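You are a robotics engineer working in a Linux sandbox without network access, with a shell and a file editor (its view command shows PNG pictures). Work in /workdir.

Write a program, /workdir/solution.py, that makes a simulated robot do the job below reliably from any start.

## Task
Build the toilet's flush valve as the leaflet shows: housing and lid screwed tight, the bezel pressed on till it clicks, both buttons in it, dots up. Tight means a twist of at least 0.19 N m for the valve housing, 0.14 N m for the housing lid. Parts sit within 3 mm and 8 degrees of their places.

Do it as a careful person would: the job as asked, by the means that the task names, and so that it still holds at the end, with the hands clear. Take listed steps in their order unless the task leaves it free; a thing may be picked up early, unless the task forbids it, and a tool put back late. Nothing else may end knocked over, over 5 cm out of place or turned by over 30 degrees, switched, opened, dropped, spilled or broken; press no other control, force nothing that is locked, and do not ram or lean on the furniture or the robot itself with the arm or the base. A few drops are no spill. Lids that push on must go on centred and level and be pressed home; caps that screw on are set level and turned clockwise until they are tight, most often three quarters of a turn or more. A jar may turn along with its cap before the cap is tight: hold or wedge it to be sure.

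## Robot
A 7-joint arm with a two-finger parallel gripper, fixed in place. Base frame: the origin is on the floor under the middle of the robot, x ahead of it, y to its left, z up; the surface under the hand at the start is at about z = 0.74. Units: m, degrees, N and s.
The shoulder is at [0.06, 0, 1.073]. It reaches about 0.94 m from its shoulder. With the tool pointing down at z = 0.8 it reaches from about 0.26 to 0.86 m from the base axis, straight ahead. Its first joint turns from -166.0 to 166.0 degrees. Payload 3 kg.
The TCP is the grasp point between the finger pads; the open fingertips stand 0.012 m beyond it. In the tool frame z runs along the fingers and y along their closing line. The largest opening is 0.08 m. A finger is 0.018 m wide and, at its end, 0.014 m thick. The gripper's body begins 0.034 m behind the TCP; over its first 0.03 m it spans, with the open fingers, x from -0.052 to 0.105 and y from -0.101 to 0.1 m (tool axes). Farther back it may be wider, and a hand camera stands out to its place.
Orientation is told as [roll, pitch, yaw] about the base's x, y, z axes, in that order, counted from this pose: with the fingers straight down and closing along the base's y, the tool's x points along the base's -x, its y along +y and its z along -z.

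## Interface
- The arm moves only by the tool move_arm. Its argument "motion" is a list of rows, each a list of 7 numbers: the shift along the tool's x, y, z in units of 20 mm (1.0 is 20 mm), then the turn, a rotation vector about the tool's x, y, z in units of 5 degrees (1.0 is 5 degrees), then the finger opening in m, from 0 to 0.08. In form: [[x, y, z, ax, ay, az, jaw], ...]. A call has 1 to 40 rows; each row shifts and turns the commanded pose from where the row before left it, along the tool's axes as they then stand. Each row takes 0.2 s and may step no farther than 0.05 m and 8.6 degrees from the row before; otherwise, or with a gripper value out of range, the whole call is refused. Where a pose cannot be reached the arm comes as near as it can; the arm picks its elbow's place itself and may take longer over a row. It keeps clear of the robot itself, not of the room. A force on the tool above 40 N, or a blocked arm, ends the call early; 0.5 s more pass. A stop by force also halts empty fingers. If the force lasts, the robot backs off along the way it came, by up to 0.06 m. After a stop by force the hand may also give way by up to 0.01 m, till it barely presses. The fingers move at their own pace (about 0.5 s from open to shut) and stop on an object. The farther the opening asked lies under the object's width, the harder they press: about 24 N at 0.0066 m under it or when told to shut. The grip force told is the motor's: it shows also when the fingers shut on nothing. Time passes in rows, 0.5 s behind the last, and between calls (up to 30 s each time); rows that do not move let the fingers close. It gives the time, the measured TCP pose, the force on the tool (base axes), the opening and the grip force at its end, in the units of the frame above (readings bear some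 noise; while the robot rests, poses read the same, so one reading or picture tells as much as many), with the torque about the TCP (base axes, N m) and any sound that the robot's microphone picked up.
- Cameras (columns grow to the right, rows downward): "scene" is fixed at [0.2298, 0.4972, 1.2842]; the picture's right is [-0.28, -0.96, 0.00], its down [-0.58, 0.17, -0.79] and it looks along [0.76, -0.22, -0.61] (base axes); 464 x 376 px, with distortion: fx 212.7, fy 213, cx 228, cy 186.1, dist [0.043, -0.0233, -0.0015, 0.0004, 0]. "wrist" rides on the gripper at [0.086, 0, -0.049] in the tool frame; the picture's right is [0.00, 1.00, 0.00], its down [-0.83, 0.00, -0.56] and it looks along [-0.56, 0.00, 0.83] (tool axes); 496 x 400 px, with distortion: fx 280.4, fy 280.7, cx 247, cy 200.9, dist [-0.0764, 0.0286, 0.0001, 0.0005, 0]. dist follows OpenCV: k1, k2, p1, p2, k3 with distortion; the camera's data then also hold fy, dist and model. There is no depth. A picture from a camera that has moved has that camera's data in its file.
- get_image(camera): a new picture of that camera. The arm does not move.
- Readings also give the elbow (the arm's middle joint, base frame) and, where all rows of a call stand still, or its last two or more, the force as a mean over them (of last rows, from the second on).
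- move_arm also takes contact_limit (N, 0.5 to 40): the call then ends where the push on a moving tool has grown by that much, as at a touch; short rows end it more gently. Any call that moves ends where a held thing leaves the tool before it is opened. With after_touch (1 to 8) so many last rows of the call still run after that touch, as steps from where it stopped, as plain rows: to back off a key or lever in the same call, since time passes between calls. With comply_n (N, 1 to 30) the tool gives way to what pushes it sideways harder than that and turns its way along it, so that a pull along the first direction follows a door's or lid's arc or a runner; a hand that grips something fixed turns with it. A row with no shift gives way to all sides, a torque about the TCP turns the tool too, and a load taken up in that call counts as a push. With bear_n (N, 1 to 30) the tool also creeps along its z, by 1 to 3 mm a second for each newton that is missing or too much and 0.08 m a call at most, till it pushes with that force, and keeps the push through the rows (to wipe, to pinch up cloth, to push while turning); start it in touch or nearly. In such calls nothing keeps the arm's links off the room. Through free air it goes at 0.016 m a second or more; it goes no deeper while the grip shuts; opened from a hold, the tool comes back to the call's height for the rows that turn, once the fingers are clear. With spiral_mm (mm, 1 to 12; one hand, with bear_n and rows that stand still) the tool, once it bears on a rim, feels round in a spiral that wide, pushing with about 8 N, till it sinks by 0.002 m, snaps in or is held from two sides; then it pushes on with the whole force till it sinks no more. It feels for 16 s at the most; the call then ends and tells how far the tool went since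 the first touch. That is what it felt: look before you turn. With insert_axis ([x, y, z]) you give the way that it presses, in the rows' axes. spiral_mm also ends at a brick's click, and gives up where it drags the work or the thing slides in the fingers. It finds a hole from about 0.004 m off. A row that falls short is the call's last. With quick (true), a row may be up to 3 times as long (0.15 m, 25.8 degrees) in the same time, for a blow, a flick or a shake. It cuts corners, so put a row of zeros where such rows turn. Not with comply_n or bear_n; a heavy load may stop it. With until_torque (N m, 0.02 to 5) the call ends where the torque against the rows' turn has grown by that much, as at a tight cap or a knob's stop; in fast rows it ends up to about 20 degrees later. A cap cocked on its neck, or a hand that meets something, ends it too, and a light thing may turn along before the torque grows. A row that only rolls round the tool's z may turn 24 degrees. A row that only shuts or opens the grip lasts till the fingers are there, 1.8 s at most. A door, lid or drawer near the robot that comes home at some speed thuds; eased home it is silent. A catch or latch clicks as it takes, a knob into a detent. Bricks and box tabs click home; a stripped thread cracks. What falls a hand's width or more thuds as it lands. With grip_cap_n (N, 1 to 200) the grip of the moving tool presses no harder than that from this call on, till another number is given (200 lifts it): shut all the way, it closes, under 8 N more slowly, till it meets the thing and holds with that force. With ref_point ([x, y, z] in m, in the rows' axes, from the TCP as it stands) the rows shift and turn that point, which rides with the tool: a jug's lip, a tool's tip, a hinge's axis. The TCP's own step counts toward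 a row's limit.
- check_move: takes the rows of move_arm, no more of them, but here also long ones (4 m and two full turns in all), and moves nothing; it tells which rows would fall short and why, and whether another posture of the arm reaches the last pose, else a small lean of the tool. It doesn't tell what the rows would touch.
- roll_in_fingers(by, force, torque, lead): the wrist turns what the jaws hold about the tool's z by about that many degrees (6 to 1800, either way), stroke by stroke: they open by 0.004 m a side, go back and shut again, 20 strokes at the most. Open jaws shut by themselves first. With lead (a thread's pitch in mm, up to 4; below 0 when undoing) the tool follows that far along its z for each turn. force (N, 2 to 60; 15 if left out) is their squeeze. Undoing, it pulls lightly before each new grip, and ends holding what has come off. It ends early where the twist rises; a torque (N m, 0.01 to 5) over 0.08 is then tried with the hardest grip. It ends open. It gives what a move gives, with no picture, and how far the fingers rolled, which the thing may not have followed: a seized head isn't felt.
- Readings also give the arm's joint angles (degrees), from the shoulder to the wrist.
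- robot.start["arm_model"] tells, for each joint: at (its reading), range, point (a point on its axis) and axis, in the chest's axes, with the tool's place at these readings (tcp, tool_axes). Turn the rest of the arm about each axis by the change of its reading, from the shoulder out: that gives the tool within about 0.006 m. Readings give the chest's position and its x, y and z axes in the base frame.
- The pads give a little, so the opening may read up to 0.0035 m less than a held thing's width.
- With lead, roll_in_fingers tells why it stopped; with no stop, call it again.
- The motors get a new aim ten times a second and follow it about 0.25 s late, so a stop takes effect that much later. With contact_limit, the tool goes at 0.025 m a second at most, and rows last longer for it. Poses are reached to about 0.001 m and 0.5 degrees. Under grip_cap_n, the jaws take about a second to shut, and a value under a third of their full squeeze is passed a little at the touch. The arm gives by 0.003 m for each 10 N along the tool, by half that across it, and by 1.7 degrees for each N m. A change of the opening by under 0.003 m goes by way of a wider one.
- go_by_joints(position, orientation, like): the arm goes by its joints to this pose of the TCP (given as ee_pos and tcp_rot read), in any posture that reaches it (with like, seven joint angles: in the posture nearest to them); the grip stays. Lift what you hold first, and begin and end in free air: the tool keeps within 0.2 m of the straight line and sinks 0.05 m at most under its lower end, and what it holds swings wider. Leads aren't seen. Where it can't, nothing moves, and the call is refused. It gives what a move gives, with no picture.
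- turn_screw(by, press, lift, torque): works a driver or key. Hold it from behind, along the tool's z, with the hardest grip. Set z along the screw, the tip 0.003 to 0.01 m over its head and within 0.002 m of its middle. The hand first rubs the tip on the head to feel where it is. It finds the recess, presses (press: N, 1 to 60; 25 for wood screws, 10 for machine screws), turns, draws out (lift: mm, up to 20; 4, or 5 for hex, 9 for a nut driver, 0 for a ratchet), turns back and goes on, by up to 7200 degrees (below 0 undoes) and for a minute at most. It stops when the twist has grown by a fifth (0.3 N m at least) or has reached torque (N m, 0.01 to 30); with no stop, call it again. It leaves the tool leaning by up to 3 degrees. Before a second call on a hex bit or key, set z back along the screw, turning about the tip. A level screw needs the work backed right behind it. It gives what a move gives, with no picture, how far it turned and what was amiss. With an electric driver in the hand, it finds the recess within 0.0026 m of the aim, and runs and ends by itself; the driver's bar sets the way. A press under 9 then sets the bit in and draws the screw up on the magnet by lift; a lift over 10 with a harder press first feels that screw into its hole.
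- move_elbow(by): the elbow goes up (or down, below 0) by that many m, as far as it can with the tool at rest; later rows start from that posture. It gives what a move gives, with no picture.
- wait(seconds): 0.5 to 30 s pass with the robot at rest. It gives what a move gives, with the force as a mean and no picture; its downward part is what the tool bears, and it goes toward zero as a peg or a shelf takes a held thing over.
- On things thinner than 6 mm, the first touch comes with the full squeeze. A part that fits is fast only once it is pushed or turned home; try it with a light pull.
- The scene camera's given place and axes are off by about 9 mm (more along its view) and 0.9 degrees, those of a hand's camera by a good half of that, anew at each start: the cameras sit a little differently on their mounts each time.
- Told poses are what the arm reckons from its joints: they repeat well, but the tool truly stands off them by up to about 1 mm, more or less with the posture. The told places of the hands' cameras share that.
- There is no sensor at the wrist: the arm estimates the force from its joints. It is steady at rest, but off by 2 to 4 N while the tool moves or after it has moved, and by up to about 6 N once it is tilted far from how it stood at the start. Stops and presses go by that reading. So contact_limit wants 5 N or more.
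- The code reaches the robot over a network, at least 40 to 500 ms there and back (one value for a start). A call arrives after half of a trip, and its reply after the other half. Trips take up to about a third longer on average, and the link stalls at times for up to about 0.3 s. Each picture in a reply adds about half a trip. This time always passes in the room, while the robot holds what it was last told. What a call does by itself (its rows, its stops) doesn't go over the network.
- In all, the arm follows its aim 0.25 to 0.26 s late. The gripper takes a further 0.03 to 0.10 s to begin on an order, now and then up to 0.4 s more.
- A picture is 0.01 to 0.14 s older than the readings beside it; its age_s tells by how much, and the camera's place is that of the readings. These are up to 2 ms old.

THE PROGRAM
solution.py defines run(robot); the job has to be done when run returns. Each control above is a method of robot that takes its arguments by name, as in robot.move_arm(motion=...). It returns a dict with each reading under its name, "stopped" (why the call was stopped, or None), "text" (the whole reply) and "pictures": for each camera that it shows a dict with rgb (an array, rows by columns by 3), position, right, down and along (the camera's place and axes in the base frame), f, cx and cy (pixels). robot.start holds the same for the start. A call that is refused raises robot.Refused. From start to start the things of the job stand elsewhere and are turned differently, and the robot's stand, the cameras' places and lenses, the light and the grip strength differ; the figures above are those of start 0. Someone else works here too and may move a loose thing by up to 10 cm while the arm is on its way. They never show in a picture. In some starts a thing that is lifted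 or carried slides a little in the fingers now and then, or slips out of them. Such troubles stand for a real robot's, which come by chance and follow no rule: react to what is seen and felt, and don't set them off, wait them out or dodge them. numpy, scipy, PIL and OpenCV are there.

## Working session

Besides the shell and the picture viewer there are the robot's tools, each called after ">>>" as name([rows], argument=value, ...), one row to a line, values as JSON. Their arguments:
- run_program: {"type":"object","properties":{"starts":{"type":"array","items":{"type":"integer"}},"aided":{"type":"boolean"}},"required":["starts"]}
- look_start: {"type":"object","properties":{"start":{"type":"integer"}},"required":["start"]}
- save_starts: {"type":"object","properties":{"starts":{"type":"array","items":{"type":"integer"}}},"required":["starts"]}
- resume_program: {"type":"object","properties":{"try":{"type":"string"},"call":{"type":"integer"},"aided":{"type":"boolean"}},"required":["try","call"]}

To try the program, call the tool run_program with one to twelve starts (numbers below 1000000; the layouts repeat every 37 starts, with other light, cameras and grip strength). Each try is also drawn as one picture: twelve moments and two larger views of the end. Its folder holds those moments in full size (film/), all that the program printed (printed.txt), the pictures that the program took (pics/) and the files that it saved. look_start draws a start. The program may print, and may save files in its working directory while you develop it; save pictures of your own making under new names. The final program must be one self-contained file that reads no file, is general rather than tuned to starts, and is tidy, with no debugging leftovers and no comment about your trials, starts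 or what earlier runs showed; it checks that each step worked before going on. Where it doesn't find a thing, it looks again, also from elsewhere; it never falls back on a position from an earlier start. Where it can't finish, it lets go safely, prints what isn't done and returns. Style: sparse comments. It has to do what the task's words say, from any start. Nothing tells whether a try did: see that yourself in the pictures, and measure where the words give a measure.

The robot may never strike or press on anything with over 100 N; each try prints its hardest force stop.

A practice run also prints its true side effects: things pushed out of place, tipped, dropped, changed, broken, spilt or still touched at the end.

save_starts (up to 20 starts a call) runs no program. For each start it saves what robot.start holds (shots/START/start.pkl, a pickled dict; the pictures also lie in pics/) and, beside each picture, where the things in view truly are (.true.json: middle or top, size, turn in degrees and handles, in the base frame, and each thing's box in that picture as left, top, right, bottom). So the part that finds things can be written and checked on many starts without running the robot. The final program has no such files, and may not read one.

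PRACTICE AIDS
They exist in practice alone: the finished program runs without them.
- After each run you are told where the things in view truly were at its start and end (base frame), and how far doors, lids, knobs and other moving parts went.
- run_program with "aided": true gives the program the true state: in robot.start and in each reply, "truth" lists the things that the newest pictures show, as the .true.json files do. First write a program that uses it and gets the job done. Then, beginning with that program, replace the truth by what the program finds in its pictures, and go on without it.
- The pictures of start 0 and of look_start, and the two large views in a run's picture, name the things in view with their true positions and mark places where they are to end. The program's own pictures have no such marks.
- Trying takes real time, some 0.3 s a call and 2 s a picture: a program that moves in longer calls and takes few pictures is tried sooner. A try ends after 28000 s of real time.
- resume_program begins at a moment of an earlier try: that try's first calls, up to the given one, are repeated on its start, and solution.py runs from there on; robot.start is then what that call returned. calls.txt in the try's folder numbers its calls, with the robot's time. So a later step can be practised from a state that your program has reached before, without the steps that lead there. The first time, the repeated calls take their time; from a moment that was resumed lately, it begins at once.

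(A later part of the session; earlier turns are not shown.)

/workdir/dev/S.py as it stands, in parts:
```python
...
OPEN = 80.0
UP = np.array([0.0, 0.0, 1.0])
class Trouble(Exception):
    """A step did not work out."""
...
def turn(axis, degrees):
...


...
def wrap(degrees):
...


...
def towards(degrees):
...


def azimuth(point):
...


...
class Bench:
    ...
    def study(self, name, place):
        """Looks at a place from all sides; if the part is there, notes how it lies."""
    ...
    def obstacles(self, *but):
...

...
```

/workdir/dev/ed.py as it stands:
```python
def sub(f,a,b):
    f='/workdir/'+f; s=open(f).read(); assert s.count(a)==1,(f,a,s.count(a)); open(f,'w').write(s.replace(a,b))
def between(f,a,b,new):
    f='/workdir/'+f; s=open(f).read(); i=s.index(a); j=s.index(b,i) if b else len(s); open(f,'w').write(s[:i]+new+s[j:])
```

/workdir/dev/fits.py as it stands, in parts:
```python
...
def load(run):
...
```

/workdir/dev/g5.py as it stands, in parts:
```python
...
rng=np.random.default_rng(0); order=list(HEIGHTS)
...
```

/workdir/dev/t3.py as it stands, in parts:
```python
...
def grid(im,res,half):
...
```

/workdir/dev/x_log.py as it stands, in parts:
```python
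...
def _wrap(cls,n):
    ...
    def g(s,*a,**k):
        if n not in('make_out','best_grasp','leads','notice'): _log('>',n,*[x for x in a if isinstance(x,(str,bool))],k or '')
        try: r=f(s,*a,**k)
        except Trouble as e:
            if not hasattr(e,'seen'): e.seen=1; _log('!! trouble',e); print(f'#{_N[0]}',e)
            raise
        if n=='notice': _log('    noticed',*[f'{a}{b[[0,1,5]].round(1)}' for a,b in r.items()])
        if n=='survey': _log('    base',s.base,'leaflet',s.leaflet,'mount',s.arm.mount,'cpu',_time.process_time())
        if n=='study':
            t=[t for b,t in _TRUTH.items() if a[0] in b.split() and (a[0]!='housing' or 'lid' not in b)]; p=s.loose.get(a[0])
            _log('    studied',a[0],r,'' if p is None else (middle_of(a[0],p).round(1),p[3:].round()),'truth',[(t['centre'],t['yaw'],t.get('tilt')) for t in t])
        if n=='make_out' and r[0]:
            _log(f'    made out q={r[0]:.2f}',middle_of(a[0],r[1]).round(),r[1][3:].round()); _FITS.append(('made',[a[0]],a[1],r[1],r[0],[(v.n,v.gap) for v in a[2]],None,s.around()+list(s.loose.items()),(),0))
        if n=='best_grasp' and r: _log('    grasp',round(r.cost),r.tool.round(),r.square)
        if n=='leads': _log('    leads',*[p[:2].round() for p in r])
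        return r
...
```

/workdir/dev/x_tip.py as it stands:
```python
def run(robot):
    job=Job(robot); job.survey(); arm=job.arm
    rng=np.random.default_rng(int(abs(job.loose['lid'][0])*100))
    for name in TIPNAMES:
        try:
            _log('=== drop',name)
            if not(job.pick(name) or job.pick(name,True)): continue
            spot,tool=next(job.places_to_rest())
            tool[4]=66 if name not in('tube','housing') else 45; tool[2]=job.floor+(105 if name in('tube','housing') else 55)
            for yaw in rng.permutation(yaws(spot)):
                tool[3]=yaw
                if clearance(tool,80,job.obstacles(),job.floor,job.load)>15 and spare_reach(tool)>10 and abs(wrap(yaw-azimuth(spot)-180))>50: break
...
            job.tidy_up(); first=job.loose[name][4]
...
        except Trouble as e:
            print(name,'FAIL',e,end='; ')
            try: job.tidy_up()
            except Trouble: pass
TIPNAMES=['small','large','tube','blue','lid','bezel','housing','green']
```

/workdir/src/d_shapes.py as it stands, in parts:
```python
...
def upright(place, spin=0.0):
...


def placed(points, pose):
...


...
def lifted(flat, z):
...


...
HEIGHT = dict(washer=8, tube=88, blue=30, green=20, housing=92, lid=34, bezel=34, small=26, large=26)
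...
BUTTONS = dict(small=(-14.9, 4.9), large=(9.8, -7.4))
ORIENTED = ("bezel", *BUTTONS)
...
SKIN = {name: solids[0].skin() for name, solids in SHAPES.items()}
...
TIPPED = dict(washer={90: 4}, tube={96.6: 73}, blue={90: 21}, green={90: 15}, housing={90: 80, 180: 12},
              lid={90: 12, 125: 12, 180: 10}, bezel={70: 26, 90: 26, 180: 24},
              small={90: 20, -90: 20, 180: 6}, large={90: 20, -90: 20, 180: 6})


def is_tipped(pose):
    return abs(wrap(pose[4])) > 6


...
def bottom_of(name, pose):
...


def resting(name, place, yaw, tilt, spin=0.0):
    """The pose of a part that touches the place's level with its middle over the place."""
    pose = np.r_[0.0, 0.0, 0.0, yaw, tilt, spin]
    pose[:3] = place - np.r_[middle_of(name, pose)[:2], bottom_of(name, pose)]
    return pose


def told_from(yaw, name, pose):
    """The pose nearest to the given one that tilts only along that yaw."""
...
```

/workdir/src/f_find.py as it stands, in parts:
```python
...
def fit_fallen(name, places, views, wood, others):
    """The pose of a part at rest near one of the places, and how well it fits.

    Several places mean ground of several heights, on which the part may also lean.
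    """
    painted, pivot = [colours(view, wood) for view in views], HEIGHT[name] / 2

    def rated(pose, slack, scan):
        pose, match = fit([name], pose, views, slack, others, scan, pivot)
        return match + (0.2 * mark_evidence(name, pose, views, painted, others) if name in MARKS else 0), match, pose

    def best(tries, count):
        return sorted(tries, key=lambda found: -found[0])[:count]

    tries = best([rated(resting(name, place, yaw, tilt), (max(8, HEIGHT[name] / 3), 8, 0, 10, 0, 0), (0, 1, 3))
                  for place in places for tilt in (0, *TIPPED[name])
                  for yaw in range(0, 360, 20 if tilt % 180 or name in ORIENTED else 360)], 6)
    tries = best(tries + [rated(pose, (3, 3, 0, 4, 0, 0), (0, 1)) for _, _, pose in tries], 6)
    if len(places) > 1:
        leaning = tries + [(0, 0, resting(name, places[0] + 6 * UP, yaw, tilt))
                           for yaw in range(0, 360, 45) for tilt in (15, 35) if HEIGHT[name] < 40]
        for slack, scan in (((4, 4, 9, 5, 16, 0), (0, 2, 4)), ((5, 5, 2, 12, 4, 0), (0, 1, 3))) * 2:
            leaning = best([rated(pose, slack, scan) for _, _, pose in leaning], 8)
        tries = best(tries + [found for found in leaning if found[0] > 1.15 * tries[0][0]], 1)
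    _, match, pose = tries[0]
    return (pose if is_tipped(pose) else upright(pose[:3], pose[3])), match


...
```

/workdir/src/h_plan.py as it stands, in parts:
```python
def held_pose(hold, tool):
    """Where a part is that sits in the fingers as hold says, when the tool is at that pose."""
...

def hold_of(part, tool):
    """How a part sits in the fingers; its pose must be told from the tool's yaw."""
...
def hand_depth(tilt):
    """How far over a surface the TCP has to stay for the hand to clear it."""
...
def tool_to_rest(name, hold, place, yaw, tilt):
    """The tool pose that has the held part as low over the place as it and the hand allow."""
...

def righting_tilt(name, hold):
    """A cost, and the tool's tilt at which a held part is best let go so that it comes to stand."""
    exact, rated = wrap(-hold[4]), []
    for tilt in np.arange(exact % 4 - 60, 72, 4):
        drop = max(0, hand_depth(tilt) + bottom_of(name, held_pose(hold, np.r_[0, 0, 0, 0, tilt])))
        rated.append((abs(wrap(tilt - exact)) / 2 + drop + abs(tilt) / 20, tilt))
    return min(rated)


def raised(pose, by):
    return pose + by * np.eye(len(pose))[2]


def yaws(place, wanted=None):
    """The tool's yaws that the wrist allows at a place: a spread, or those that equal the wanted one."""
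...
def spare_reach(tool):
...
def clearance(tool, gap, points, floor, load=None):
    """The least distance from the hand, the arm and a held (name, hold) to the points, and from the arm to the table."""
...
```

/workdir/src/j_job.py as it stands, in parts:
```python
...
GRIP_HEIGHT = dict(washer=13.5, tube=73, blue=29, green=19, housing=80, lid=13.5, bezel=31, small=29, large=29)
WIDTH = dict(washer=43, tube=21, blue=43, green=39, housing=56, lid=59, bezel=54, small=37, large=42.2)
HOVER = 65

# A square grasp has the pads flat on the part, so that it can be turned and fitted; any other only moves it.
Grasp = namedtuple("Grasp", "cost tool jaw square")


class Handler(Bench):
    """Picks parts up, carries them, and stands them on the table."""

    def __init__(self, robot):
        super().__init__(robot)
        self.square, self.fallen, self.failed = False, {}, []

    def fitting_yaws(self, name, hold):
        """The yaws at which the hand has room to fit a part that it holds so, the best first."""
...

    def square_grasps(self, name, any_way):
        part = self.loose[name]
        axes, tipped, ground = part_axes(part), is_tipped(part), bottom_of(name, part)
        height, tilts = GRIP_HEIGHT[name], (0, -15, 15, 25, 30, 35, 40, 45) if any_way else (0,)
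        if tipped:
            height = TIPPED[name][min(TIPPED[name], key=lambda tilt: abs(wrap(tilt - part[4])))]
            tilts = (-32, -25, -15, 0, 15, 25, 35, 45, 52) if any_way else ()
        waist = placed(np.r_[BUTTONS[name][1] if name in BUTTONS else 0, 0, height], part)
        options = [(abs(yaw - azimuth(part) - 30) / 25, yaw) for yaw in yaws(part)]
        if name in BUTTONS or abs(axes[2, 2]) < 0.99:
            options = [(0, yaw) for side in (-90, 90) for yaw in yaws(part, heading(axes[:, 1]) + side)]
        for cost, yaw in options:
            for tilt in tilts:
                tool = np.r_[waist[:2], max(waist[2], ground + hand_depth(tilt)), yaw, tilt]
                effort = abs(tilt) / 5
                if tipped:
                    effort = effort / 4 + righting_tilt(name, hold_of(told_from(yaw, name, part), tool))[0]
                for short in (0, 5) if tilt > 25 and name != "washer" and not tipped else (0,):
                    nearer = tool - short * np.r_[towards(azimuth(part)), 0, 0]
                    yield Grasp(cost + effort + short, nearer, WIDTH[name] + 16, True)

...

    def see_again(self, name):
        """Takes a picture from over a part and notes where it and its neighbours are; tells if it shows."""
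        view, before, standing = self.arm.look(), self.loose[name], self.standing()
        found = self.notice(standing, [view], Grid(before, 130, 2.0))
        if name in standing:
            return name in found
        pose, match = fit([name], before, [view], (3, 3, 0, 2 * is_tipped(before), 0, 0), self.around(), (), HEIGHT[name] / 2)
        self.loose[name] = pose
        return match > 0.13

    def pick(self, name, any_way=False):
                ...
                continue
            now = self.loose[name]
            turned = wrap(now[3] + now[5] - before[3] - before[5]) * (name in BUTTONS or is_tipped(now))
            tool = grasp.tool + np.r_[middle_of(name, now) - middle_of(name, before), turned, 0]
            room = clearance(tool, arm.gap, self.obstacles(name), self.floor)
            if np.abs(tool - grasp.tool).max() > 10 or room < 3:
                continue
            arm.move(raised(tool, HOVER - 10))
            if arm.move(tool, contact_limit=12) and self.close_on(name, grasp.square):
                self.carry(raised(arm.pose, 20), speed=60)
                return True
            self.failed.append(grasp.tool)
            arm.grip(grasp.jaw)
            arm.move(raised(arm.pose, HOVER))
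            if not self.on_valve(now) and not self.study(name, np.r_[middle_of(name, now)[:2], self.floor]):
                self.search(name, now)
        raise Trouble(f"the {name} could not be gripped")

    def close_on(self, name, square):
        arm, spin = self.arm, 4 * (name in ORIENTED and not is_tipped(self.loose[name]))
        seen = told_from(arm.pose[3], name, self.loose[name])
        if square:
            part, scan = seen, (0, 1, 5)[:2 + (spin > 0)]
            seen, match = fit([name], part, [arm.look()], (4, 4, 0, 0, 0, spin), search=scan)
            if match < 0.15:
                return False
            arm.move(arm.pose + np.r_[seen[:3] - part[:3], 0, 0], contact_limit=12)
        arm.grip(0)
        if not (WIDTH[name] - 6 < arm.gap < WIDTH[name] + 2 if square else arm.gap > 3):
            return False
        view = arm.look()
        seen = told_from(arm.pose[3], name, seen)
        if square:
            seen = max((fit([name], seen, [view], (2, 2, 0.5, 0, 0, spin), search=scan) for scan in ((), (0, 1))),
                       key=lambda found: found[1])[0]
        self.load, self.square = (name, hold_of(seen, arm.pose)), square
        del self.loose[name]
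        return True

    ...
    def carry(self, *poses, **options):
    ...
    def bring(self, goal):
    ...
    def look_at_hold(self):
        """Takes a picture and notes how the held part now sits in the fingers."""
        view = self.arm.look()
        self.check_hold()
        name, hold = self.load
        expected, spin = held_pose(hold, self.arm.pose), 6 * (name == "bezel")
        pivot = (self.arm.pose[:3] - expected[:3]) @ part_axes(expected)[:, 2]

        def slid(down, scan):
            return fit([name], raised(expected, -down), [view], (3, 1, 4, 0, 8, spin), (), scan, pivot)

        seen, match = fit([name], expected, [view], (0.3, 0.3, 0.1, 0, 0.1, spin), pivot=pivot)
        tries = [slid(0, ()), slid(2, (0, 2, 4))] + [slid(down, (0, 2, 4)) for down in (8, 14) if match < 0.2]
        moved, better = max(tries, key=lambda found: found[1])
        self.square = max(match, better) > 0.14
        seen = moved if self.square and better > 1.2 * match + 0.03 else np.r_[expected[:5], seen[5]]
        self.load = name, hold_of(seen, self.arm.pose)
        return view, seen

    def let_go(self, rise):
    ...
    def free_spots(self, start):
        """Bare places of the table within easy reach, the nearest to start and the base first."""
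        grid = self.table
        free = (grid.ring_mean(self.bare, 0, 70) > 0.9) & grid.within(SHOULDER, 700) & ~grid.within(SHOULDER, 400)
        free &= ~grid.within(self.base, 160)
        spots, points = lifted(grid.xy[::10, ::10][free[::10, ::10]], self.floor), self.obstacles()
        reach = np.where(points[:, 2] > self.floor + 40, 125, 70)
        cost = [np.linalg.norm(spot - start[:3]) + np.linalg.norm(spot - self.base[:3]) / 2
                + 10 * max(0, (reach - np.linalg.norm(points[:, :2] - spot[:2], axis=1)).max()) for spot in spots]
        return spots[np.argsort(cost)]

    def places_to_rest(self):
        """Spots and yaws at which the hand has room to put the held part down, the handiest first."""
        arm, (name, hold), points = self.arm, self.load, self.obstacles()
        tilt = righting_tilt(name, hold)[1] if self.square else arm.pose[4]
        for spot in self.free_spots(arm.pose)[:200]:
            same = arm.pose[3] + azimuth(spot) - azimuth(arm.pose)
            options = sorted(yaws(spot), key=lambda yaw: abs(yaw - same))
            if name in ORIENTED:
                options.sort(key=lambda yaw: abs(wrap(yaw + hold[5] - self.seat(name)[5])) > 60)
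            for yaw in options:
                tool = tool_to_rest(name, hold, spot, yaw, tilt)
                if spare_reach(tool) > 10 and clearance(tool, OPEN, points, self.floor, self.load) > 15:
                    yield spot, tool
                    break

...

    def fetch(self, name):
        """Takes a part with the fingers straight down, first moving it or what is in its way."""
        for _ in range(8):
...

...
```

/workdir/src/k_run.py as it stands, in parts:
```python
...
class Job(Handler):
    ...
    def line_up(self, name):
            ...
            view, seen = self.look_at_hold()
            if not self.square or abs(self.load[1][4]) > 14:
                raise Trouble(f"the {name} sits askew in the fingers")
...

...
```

```bash
cd /workdir; for s in 3 10; do awk '/=== drop small/,/=== drop tube/' runs/017_start$s/log.txt | grep "===\|studied\|grasp \|trouble\|cl.*7\|contact_limit': 7\|> search" | sed 's/array//g; s/  */ /g; s/stopped in.*/STOP/; s/ F \[.*gap/ gap/; s/t=[0-9]* mv[0-9]* {.contact_limit.: 7}/down/' | cut -c1-130 | head -48; echo; done
```

```text
=== drop small
 grasp 0 [509. 419. 770. 49. 0.] True
 fit@close_on #55 ['small'] d [ 0.45 -0.35 0.07 0. 0. 0. ] q=0.57
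 fit@close_on #55 ['small'] d [ 0.45 -0.35 0.07 -0. 0. -0. ] q=0.57
> search small 
 studied small True (([487.7, 414.1, 748.7]), ([153., -90., 0.])) truth [([0.488, 0.415, 0.748], -116.0, 90)]
 grasp 6 [494. 411. 758. 153. -32.] True
 fit@close_on #94 ['small'] d [ 0.57 -0.41 0.28 0. 0. 0. ] q=0.37
 fit@close_on #94 ['small'] d [ 0.57 -0.41 0.28 0. 0. 0. ] q=0.37
 #99 down [494.8 401.8 760.8] [ -0. 54. 152.] gap 36.4 40.7 
 grasp 0 [497. 400. 770. 152. 0.] True
> search small 
 studied small True (([487.5, 404.3, 748.8]), ([155., 90., 0.])) truth [([0.488, 0.405, 0.748], -23.0, 90)]
 grasp 6 [481. 407. 758. 155. 52.] True
 #143 down [488.8 401.9 761.8] [ 0. -34. -147.] gap 35.5 41.2 
 grasp 0 [477. 395. 770. 213. 0.] True
 fit@close_on #157 ['small'] d [-0. -0.03 0.54 0. 0. 0.05] q=0.55
 fit@close_on #157 ['small'] d [-0. -0.03 0.54 0. 0. 0.05] q=0.55
 #162 down [478. 374.9 769.6] [ 0. 0. -148.] gap 36.0 41.3 STOP
=== drop large
 grasp 0 [713. -41. 770. 72. 0.] True
 fit@close_on #172 ['large'] d [-0.05 0.05 -0. -0. 0. -0.11] q=0.55
 fit@close_on #176 ['large'] d [ 0.24 0.45 0.04 -0. 0. -0.19] q=0.64
 fit@close_on #176 ['large'] d [ 0.24 0.45 0.04 -0. 0. -0.19] q=0.64
> search large 
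 studied large True (([689.6, -73.1, 754.4]), ([267., 180., 0.])) truth [([0.691, -0.073, 0.753], 87.0, 180)]
 grasp 52 [690. -73. 755. -3. 0.] False
 #215 down [681.9 -61.7 754.7] [ -0. 0. 124.] gap 24.5 40.9 
 studied large True (([680.9, -61.4, 754.4]), ([ 34., 180., -0.])) truth [([0.682, -0.061, 0.753], -146.0, 180)]
 grasp 52 [681. -61. 755. 124. 0.] False
 #241 down [682.4 -42.1 754. ] [ 0. -0. 126.] gap 24.5 40.8 STOP
 studied large True (([682.1, -42.7, 754.4]), ([ 36., 180., 0.])) truth [([0.683, -0.042, 0.753], -144.0, 180)]
 grasp 52 [682. -43. 755. 126. 0.] False
 #267 down [681.4 -42.6 754.9] [ -0. 0. 126.] gap 24.5 41.1 STOP
 studied large True (([680.7, -42.7, 754.4]), ([ 36., 180., 0.])) truth [([0.682, -0.042, 0.753], -144.0, 180)]
 grasp 52 [681. -43. 755. 126. 0.] False
 #293 down [681.9 -43.3 755.1] [ -0. 0. 126.] gap 24.7 40.7 
 studied large True (([680.8, -42.4, 754.4]), ([ 36., 180., -0.])) truth [([0.682, -0.042, 0.753], -144.0, 180)]
 grasp 52 [681. -42. 755. 126. 0.] False
 #319 down [682.3 -43.1 754.3] [ -0. -0. 126.] gap 24.5 40.9 
 studied large True (([681.3, -43.4, 754.4]), ([ 36., 180., -0.])) truth [([0.682, -0.043, 0.753], -144.0, 180)]
 grasp 52 [681. -43. 755. 126. 0.] False
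 #345 down [681.6 -42.1 753.9] [ -0. -0. 126.] gap 24.5 40.6 
 studied large True (([681. , -42.8, 754.4]), ([ 36., 180., -0.])) truth [([0.682, -0.042, 0.753], -144.0, 180)]
 grasp 52 [681. -43. 755. 126. 0.] False
 #371 down [682.7 -43.2 754.5] [ 0. 0. 126.] gap 24.5 40.6 
 studied large True (([681.8, -43. , 754.4]), ([ 36., 180., 0.])) truth [([0.683, -0.043, 0.753], -144.0, 180)]
 grasp 52 [682. -43. 755. 126. 0.] False

=== drop small
 grasp 3 [764. 356. 769. 225. 0.] True
 fit@close_on #52 ['small'] d [-0.44 -0.27 0. 0. 0. 0.13] q=0.49
> search small 
 studied small True (([599.6, 322.4, 747.8]), ([317., 90., -0.])) truth [([0.599, 0.322, 0.748], 18.0, 90)]
 grasp 18 [605. 318. 756. 137. -15.] True
 fit@close_on #91 ['small'] d [-0.77 0.42 0. 0. 0. -0. ] q=0.42
 #100 down [633.7 379.4 763.9] [ 0. 60. -46.] gap 35.9 25.5 
 grasp 0 [627. 388. 769. 134. 0.] True
> search small 
 studied small True (([622.3, 391.5, 747.8]), ([134., 90., 0.])) truth [([0.622, 0.391, 0.748], -88.0, 90)]
 grasp 25 [617. 396. 754. -46. 0.] True
 fit@close_on #135 ['small'] d [ 0.07 -0.47 -0. 0. 0. -0. ] q=0.34
 #144 down [610.6 362.1 763.1] [ -0. 58. -57.] gap 35.9 26.1 
 studied small True (([609.2, 363.4, 747.8]), ([122., 90., 0.])) truth [([0.609, 0.363, 0.748], -56.0, 90)]
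 grasp 25 [606. 369. 754. -58. 0.] True
 fit@close_on #170 ['small'] d [ 0.17 -0.07 -0.15 -0. 0. 0. ] q=0.39
 fit@close_on #170 ['small'] d [ 0.17 -0.07 -0.15 -0. 0. 0. ] q=0.39
 #175 down [610.9 362.8 763.5] [ 0. 58. -56.] gap 35.9 26.5 
 studied small True (([608.8, 365.1, 747.8]), ([122., 90., 0.])) truth [([0.608, 0.364, 0.748], -68.0, 90)]
 grasp 25 [605. 371. 754. -58. 0.] True
 fit@close_on #197 ['small'] d [-0.23 -0.17 -0. 0. 0. 0. ] q=0.35
 fit@close_on #201 ['small'] d [-0.05 -0.45 -0.26 -0. 0. 0. ] q=0.37
 fit@close_on #201 ['small'] d [-0.05 -0.45 -0.26 -0. 0. 0. ] q=0.37
 #206 down [610.7 362.4 764.3] [ 0. 58. -56.] gap 35.9 26.0 
 studied small True (([607.8, 366.6, 747.8]), ([124., 90., 0.])) truth [([0.607, 0.366, 0.748], 123.0, 90)]
 grasp 25 [604. 372. 754. -56. 0.] True
 fit@close_on #232 ['small'] d [ 0.64 -0.33 -0.27 0. 0. 0. ] q=0.43
 #237 down [610. 363.6 763.3] [ -0. 58. -56.] gap 35.9 26.2 
 studied small True (([607.9, 367. , 747.8]), ([122., 90., -0.])) truth [([0.608, 0.366, 0.748], 176.0, 90)]
 grasp 25 [604. 373. 754. -58. 0.] True
 fit@close_on #259 ['small'] d [ 0.37 -0.43 0. 0. 0. 0. ] q=0.35
 #268 down [610.6 363.1 763.4] [ -0. 58. -56.] gap 35.9 26.8 
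 studied small True (([607.5, 368.7, 747.8]), ([126., 90., 0.])) truth [([0.607, 0.368, 0.748], -52.0, 90)]
 grasp 25 [603. 374. 754. -54. 0.] True
 fit@close_on #294 ['small'] d [ 1.2 -0.66 -0.14 -0. 0. 0. ] q=0.37
 fit@close_on #294 ['small'] d [ 1.17 -0.63 -0.12 -0. 0. 0. ] q=0.37
 #299 down [609.8 363.3 763.4] [ -0. 58. -57.] gap 35.9 26.3 
 studied small True (([604.7, 370.8, 747.8]), ([125., 90., 0.])) truth [([0.604, 0.37, 0.748], -57.0, 90)]
 grasp 25 [601. 377. 754. -55. 0.] True
 fit@close_on #321 ['small'] d [ 0.47 -0.62 0. 0. 0. 0. ] q=0.35
 fit@close_on #325 ['small'] d [ 0.86 0.37 -0.12 -0. 0. 0. ] q=0.41
 fit@close_on #325 ['small'] d [ 0.86 0.37 -0.12 -0. 0. 0. ] q=0.41
 #330 down [610.8 362.3 763.2] [ -0. 58. -57.] gap 35.9 26.1 
 studied small True (([607.6, 367.6, 747.8]), ([123., 90., 0.])) truth [([0.607, 0.367, 0.748], 122.0, 90)]
=== drop large
 grasp 0 [617. -41. 769. 77. 0.] True
 fit@close_on #352 ['large'] d [ 0.17 0.66 0. 0. -0. 0.1 ] q=0.41
```

```bash
cd /workdir/dev; python3 - <<'E'
from ed import *
f='src/d_shapes.py'
sub(f,'''def is_tipped(pose):''','''def nearest_rest(name, pose):
    return min((0, *TIPPED[name]), key=lambda tilt: abs(wrap(tilt - pose[4])))


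def is_tipped(pose):''')
sub(f,'''    pose = np.r_[0.0, 0.0, 0.0, yaw, tilt, spin]
''','''    if tilt == 0:
        return upright(place, yaw + spin)
    pose = np.r_[0.0, 0.0, 0.0, yaw, tilt, spin]
''')
sub(f,'''              small={90: 20, -90: 20, 180: 6}, large={90: 20, -90: 20, 180: 6})
''','''              small={90: 20, -90: 20, 180: 6}, large={90: 20, -90: 20, 180: 6})
# From how far off upright each part, let go, still comes to stand.
STEADY = dict(washer=45, tube=9, blue=27, green=30, housing=12, lid=42, bezel=22, small=11, large=20)
''')
sub('src/f_find.py','upright(pose[:3], pose[3])), match','upright(pose[:3], pose[3] + pose[5])), match')
between('src/h_plan.py','def righting_tilt','def raised','''def release_tilt(name, hold, aim):
    """A cost, and the tool's tilt at which to let a held part go so that it comes to rest tilted by aim."""
    exact, leeway, rated = wrap(aim - hold[4]), 25 if aim else STEADY[name], [(np.inf, -hold[4])]
    for tilt in np.arange(exact % 3 - 60, 72, 3):
        drop = max(0, hand_depth(tilt) + bottom_of(name, held_pose(hold, np.r_[0, 0, 0, 0, tilt])))
        if abs(tilt - exact) < leeway and drop < 7:
            rated.append((10 * abs(tilt - exact) / leeway + drop + abs(tilt) / 20, tilt))
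    return min(rated)


''')
f='src/j_job.py'
between(f,'# A square grasp','class Handler','''# A square grasp has the pads flat on the part, so that it can be turned and fitted; any other only moves it.
# rest is how the part is to lie once put down: yaw from the tool's, tilt and spin.
Grasp = namedtuple("Grasp", "cost tool jaw square rest")


''')
sub(f,'self.square, self.fallen, self.failed = False, {}, []','self.grasp, self.fallen, self.failed = None, {}, []')
between(f,'    def square_grasps','    def see_again','''    def standing_grasps(self, name, any_way):
        part = self.loose[name]
        waist = placed(np.r_[BUTTONS[name][1] if name in BUTTONS else 0, 0, GRIP_HEIGHT[name]], part)
        options = [(abs(yaw - azimuth(part) - 30) / 25, yaw) for yaw in yaws(part)]
        if name in BUTTONS:
            options = [(0, yaw) for half in (0, 180) for yaw in yaws(part, part[5] + half)]
        for (cost, yaw), tilt in product(options, (0, -15, 15, 25, 30, 35, 40, 45) if any_way else (0,)):
            for short in (0, 5) if tilt > 25 and name != "washer" else (0,):
                tool = np.r_[waist - short * towards(azimuth(part)), yaw, tilt]
                tool[2] = max(tool[2], part[2] + hand_depth(tilt))
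                yield Grasp(cost + abs(tilt) / 5 + short, tool, WIDTH[name] + 16, True, (0, 0, part[5] - yaw))

    def righting_grasps(self, name):
        """Grasps that stand a lying part up, or lay down one that is on its head."""
        part = self.loose[name]
        height = TIPPED[name].get(abs(nearest_rest(name, part)), GRIP_HEIGHT[name])
        waist = placed(np.r_[BUTTONS[name][1] if name in BUTTONS else 0, 0, height], part)
        options = [yaw for half in (0, 180) for yaw in yaws(part, part[3] + half)]
        inverted = nearest_rest(name, part) == 180
        for yaw in yaws(part)[::2] if inverted and name not in BUTTONS else options:
            for tilt, aim in product((-32, -25, -15, 0, 15, 25, 35, 45, 52), (90, -90) if inverted else (0,)):
                tool = np.r_[waist[:2], max(waist[2], bottom_of(name, part) + hand_depth(tilt)), yaw, tilt]
                hold = hold_of(told_from(yaw, name, part), tool)
                cost = release_tilt(name, hold, aim)[0] + abs(tilt) / 20
                if cost < np.inf:
                    yield Grasp(cost, tool, WIDTH[name] + 16, True, (0, aim, hold[5]))

    def rough_grasps(self, name):
        part = self.loose[name]
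        skin, shifts = placed(SKIN[name], part), (0, 30, -20) if HEIGHT[name] > 60 else (0,)
        for shift, askew in product(shifts, range(0, 360, 10)) if name in BUTTONS or is_tipped(part) else ():
            waist, quarter = placed((HEIGHT[name] / 2 + shift) * UP, part), 90 * round(askew / 90)
            for yaw in yaws(part, part[3] + part[5] - askew):
                along, across, _ = np.abs((skin - waist) @ turn("z", yaw)).T
                jaw = 2 * across[along < 16].max() + 14
                for tilt, lift in product((0, -15, -25, 15, 30, 45) if jaw < OPEN + 4 else (), (0, 6, 12)):
                    tool = np.r_[waist[:2], max(waist[2], skin[:, 2].min() + hand_depth(tilt)) + lift, yaw, tilt]
                    cost = 12 + 40 * is_tipped(part) + abs(askew - quarter) / 2.5 + abs(shift / 10) + abs(tilt / 5) + lift
                    if tool[2] - 12 < waist[2] + 2:
                        yield Grasp(cost, tool, min(jaw, OPEN), False, (quarter, nearest_rest(name, part), 0))

    def best_grasp(self, name, any_way, ignoring=None, rough=True):
        """With any_way, the handiest grasp of all; without, the handiest that is fit for taking the part to the valve."""
        part, points, best = self.loose[name], self.obstacles(name, ignoring), None
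        grasps = list(self.rough_grasps(name)) if any_way and rough else []
        if not is_tipped(part):
            grasps += self.standing_grasps(name, any_way)
        elif any_way:
            grasps += self.righting_grasps(name)
        for grasp in sorted(grasps, key=lambda grasp: grasp.cost):
            tool, limit = grasp.tool, best.cost if best else np.inf
            reach = min(spare_reach(tool), spare_reach(raised(tool, HOVER)))
            cost = grasp.cost + max(0, 12 - reach) + 25 * sum(np.abs(tool - other).max() < 12 for other in self.failed)
            if reach < (0 if any_way else 6) or cost >= limit:
                continue
            room = min(clearance(raised(tool, by), grasp.jaw, points, self.floor) for by in (0, HOVER / 2, HOVER))
            cost += max(0, 20 - room)
            if room > 5 and cost < limit:
                if any_way or self.fitting_yaws(name, hold_of(told_from(tool[3], name, part), tool)):
                    best = grasp._replace(cost=cost)
        return best

''')
sub(f,'self.close_on(name, grasp.square)','self.close_on(name, grasp)')
sub(f,'''    def close_on(self, name, square):
        arm, spin = self.arm, 4 * (name in ORIENTED and not is_tipped(self.loose[name]))
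''','''    def close_on(self, name, grasp):
        arm, square, spin = self.arm, grasp.square, 4 * (name in ORIENTED and not is_tipped(self.loose[name]))
''')
sub(f,'self.load, self.square = (name, hold_of(seen, arm.pose)), square','self.load, self.grasp = (name, hold_of(seen, arm.pose)), grasp')
sub(f,'''        self.square = max(match, better) > 0.14
        seen = moved if self.square and better > 1.2 * match + 0.03 else np.r_[expected[:5], seen[5]]
''','''        self.grasp = self.grasp._replace(square=max(match, better) > 0.14)
        seen = moved if self.grasp.square and better > 1.2 * match + 0.03 else np.r_[expected[:5], seen[5]]
''')
sub(f,'lifted(grid.xy[::10, ::10][free[::10, ::10]], self.floor)','lifted(grid.xy[::14, ::14][free[::14, ::14]], self.floor)')
between(f,'    def places_to_rest','    def fetch','''    def resting_pose(self, spot, tool):
        yaw, tilt, spin = self.grasp.rest
        return resting(self.load[0], spot, tool[3] + yaw, tilt, spin)

    def places_to_rest(self):
        """Spots and tool poses for putting the held part down; first those where it can well be taken again."""
        arm, (name, hold), points = self.arm, self.load, self.obstacles()
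        cost, tilt = release_tilt(name, hold, self.grasp.rest[1])
        tilt = tilt if self.grasp.square and cost < np.inf else arm.pose[4]
        for choosy, spot in product((True, False), self.free_spots(arm.pose)[:120]):
            same = arm.pose[3] + azimuth(spot) - azimuth(arm.pose)
            for yaw in sorted(yaws(spot)[::2], key=lambda yaw: abs(yaw - same)):
                tool = tool_to_rest(name, hold, spot, yaw, tilt)
                if spare_reach(tool) > 10 and clearance(tool, OPEN, points, self.floor, self.load) > 15:
                    self.loose[name] = self.resting_pose(spot, tool)
                    again = self.best_grasp(name, is_tipped(self.loose[name]), rough=False)
                    del self.loose[name]
                    if again and again.cost < 12 or not choosy:
                        yield spot, tool
                        break

    def set_down(self):
        """Puts the held part on a free spot, as upright as the grasp allows."""
        name = self.load[0]
        for spot, tool in islice(self.places_to_rest(), 0, 30, 5):
            if self.bring(raised(tool, 20 if self.grasp.square else 35)):
                break
        else:
            raise Trouble(f"there is no room to put the {name} down")
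        if self.grasp.square:
            self.look_at_hold()
            cost, tilt = release_tilt(name, self.load[1], self.grasp.rest[1])
            tilt = np.clip(tilt, tool[4] - 8, tool[4] + 8) if cost < np.inf else tool[4]
            tool = tool_to_rest(name, self.load[1], spot, tool[3], tilt)
        self.carry(raised(tool, 15 if self.grasp.square else 30), raised(tool, -1), contact_limit=7)
        pose = self.resting_pose(spot, tool)
        self.let_go(HOVER)
        if self.grasp.square and not is_tipped(pose):
            self.loose[name] = pose
        elif not self.study(name, spot):
            self.fallen[name] = spot

''')
sub('src/k_run.py','if not self.square or','if not self.grasp.square or')
sub('dev/x_log.py',"if n=='best_grasp' and r:","if n=='best_grasp' and r and 'rough' not in k:")
sub('dev/x_log.py',"r.tool.round(),r.square)","r.tool.round(),r.square,np.round(r.rest))")
sub('dev/x_tip.py',"TIPNAMES=['small','large','tube','blue','lid','bezel','housing','green']","TIPNAMES=['small','large','small','large','bezel','lid']")
sub('dev/x_tip.py',"tool[4]=66 if","tool[4]=rng.choice([66,66,-55]) if")
sub('dev/x_tip.py',"else 55)","else rng.choice([60,90,130]))")
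E
python3 g5.py a & python3 g5.py b; wait;  python3 build.py x_tip.py x_log.py
```

```text
start7 room -1.9916282188338457
1 ['small:17[-82.   0.]rough'] 1
10 [] 0
11 ['washer:10[ 33. -15.]', 'blue:10[204.  25.]', 'housing:3[ 54. -15.]', 'large:21[214.  30.]'] 1
2 ['washer:4[ 37. -15.]'] 1
23 ['housing:3[ 78. -15.]', 'bezel:32[189.  45.]'] 1
29 ['small:49[219.  45.]rough'] 1
4 ['small:22[ 70. -25.]rough'] 1
5 ['small:17[ 40. -25.]rough'] 1
6 ['housing:11[192.  30.]'] 1
7 [] 1
8 ['small:25[-4.  0.]rough'] 1
9 [] 1
tube r r r r 10/-32 5/45 r r r r r r 17/-32 r r r r r r r r r r r 36
blue r 17/-15 20/-32 18/0 5/52 r r r 20/25 r 31/0 r r 7/45 27/0 r r 19/0 12/35 r r r B 30/0 35
green 21/52 24/-15 r 25/-15 r 22/25 7/-32 15/25 6/-32 r 20/25 r r r 6/-32 r r r 6/-32 r r 17/52 6/52 B 28
housing 4/-32 4/-32 4/-32 4/-32 4/-32 r 27/25 18/25 4/-32 4/52 4/52 4/-32 4/-32 4/52 4/52 4/35 r 4/-32 4/52 4/52 4/35 4/-32 4/-32 4/52 35
lid 23/-32 r r r r 10/-15 r 6/-32 r r 6/-32 4/52 11/0 20/45 11/0 r 11/-32 28/-25 11/35 4/-32 r 6/-32 4/52 r 14
bezel 4/52 17/-32 r 25/0 14/-32 18/45 7/-15 4/52 25/15 31/0 r r 22/-15 10/45 4/-32 14/-32 27/25 13/15 4/52 4/35 4/-32 17/-15 4/52 21/0 16
small r r r r r r 33/-32 r r r r r 7/-32 r r 26/35 28/52 r 18/52 13/-25 r 7/52 18/52 r 21
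large r 13/-32 6/-32 24/-15 22/-15 r r 6/-32 6/-32 r r r r 23/-25 r 6/52 6/-32 16/-32 r r 15/-32 r 8/-32 15/52 14
```

```bash
cd /workdir; ls; wc -l src/*.py; cat dev/build.py; cat dev/x_tip.py; cat dev/x_log.py; cat dev/lg.sh
```

```text
dev
pics
runs
shots
solution.py
src
src_v1
start0
view
   76 src/a_head.py
  106 src/b_view.py
   63 src/c_calib.py
  190 src/d_shapes.py
   97 src/e_fit.py
  166 src/f_find.py
   79 src/g_arm.py
  122 src/h_plan.py
  219 src/i_bench.py
  268 src/j_job.py
  151 src/k_run.py
 1537 total
import glob,sys
def text(extra=()):
    return ''.join(open(f).read() for f in sorted(glob.glob('/workdir/src/[a-z]_*.py')))+''.join(open('/workdir/dev/'+e).read() for e in extra)
open('/workdir/dev/S.py','w').write(text())
if __name__=='__main__': open('/workdir/solution.py','w').write(text(sys.argv[1:]))

def run(robot):
    job=Job(robot); job.survey(); arm=job.arm
    rng=np.random.default_rng(int(abs(job.loose['lid'][0])*100))
    for name in TIPNAMES:
        try:
            _log('=== drop',name)
            if not(job.pick(name) or job.pick(name,True)): continue
            spot,tool=next(job.places_to_rest())
            tool[4]=rng.choice([66,66,-55]) if name not in('tube','housing') else 45; tool[2]=job.floor+(105 if name in('tube','housing') else rng.choice([60,90,130]))
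            for yaw in rng.permutation(yaws(spot)):
                tool[3]=yaw
                if clearance(tool,80,job.obstacles(),job.floor,job.load)>15 and spare_reach(tool)>10 and abs(wrap(yaw-azimuth(spot)-180))>50: break
            job.carry(raised(arm.pose,50)); print('' if job.bring(tool) else 'nobring',end=''); job.let_go(80); job.fallen[name]=arm.pose; t0=arm.reply['t']
            job.tidy_up(); first=job.loose[name][4]
            job.fetch(name); job.set_down(); job.failed.clear(); print(name,'tilt',round(first),'ok',round(arm.reply['t']-t0),end='; ')
        except Trouble as e:
            print(name,'FAIL',e,end='; ')
            try: job.tidy_up()
            except Trouble: pass
TIPNAMES=['small','large','small','large','bezel','lid']


import time as _time, pickle as _pickle, traceback as _tb, sys as _sys
np.set_printoptions(suppress=True, linewidth=200, precision=2)
_LOG=open('log.txt','w'); _N=[0]; _FITS=[]; _TRUTH={}; _JOINTS=[]
def _log(*a): print(*a,file=_LOG,flush=True)
class _Robot:
    def __init__(s,r): s._r=r; s.start=r.start
    def __getattr__(s,n):
        f=getattr(s._r,n)
        def g(**k):
            r=f(**k); _N[0]+=1
            if n=='get_image':
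                for t in r.get('truth',()): _TRUTH[t['name']]=t
                return r
            _JOINTS.append((_N[0],r['ee_pos'],r['tcp_rot'],r['joint angles']))
            o={a:b for a,b in k.items() if a!='motion'}
            still=n=='move_arm' and not np.any(np.array(k['motion'])[:,:6])
            ex=[l for l in r['text'].split('\n') if l.split(':')[0] not in('t','ee_pos','tcp_rot','wrist_force','torque','finger_gap','grasp_force','joint angles','elbow','chest position','chest axes','mean force',"joints allow a turn about the tool's z of") and l.strip()]
            if not(still and not o and not ex):
                _log(f'  #{_N[0]} t={r.get("t",0):.0f}',n if n!='move_arm' else ('stay' if still else f'mv{len(k["motion"])}'),o or '',(1000*np.array(r['ee_pos'])).round(1),np.round(r['tcp_rot']),'F',np.round(r['wrist_force']),'Tz',r['torque'][2],'gap',round(1000*r['finger_gap'],1),r['grasp_force'],' | '.join(ex)[:300])
            return r
        return g
_fit=fit
def fit(names,pose,views,slack,others=(),search=(),pivot=0.0):
    p,q=_fit(names,pose,views,slack,others,search,pivot); f=_sys._getframe(1)
    while f.f_code.co_name[0]=='<': f=f.f_back
    c=f.f_code.co_name
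    if c not in('fit_standing','survey','rated'):
        _log(f'    fit@{c} #{_N[0]}',names,'d',p-pose,f'q={q:.2f}')
        _FITS.append((c,names,np.array(pose),p,q,[(v.n,v.gap) for v in views],slack,list(others),search,pivot))
    return p,q
_look=Arm.look
def _lk(s):
    v=_look(s); v.n=_N[0]; return v
Arm.look=_lk
def _wrap(cls,n):
    f=getattr(cls,n)
    def g(s,*a,**k):
        if n not in('make_out','best_grasp','leads','notice'): _log('>',n,*[x for x in a if isinstance(x,(str,bool))],k or '')
        try: r=f(s,*a,**k)
        except Trouble as e:
            if not hasattr(e,'seen'): e.seen=1; _log('!! trouble',e); print(f'#{_N[0]}',e)
            raise
        if n=='notice': _log('    noticed',*[f'{a}{b[[0,1,5]].round(1)}' for a,b in r.items()])
        if n=='survey': _log('    base',s.base,'leaflet',s.leaflet,'mount',s.arm.mount,'cpu',_time.process_time())
        if n=='study':
            t=[t for b,t in _TRUTH.items() if a[0] in b.split() and (a[0]!='housing' or 'lid' not in b)]; p=s.loose.get(a[0])
            _log('    studied',a[0],r,'' if p is None else (middle_of(a[0],p).round(1),p[3:].round()),'truth',[(t['centre'],t['yaw'],t.get('tilt')) for t in t])
        if n=='make_out' and r[0]:
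            _log(f'    made out q={r[0]:.2f}',middle_of(a[0],r[1]).round(),r[1][3:].round()); _FITS.append(('made',[a[0]],a[1],r[1],r[0],[(v.n,v.gap) for v in a[2]],None,s.around()+list(s.loose.items()),(),0))
        if n=='best_grasp' and r and 'rough' not in k: _log('    grasp',round(r.cost),r.tool.round(),r.square,np.round(r.rest))
        if n=='leads': _log('    leads',*[p[:2].round() for p in r])
        return r
    setattr(cls,n,g)
for _n in 'survey notice search pick set_down insert inspect screw add study make_out best_grasp leads put_on tidy_up withdraw'.split():
    if hasattr(Job,_n): _wrap(Job,_n)
_init=Job.__init__; _JOB=[]
def _i(s,r): _init(s,r); _JOB.append(s)
Job.__init__=_i
_run=run
def run(robot):
    try: _run(_Robot(robot))
    except Exception: _log(_tb.format_exc()); print(_tb.format_exc().splitlines()[-1])
    j=_JOB[0]; _log('end cpu',_time.process_time())
    _pickle.dump(dict(fits=_FITS,mount=j.arm.mount,floor=j.floor,wood=j.wood,base=j.base,leaflet=j.leaflet,loose=j.loose,built=j.built,joints=_JOINTS),open('state.pkl','wb'))
#!/bin/bash
# lg.sh run from-pattern nlines
awk "/$2/,0" /workdir/runs/$1/log.txt | sed 's/the commanded pose.*//; s/ Tz [-0-9.]*//; s/-0\. /0 /g; s/\. / /g; s/  */ /g; s/the force on the tool changed by as much as was asked/CONTACT/; s/contact_limit/cl/; s/grip_cap_n/cap/' | cut -c1-${4:-150} | head -$3
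```

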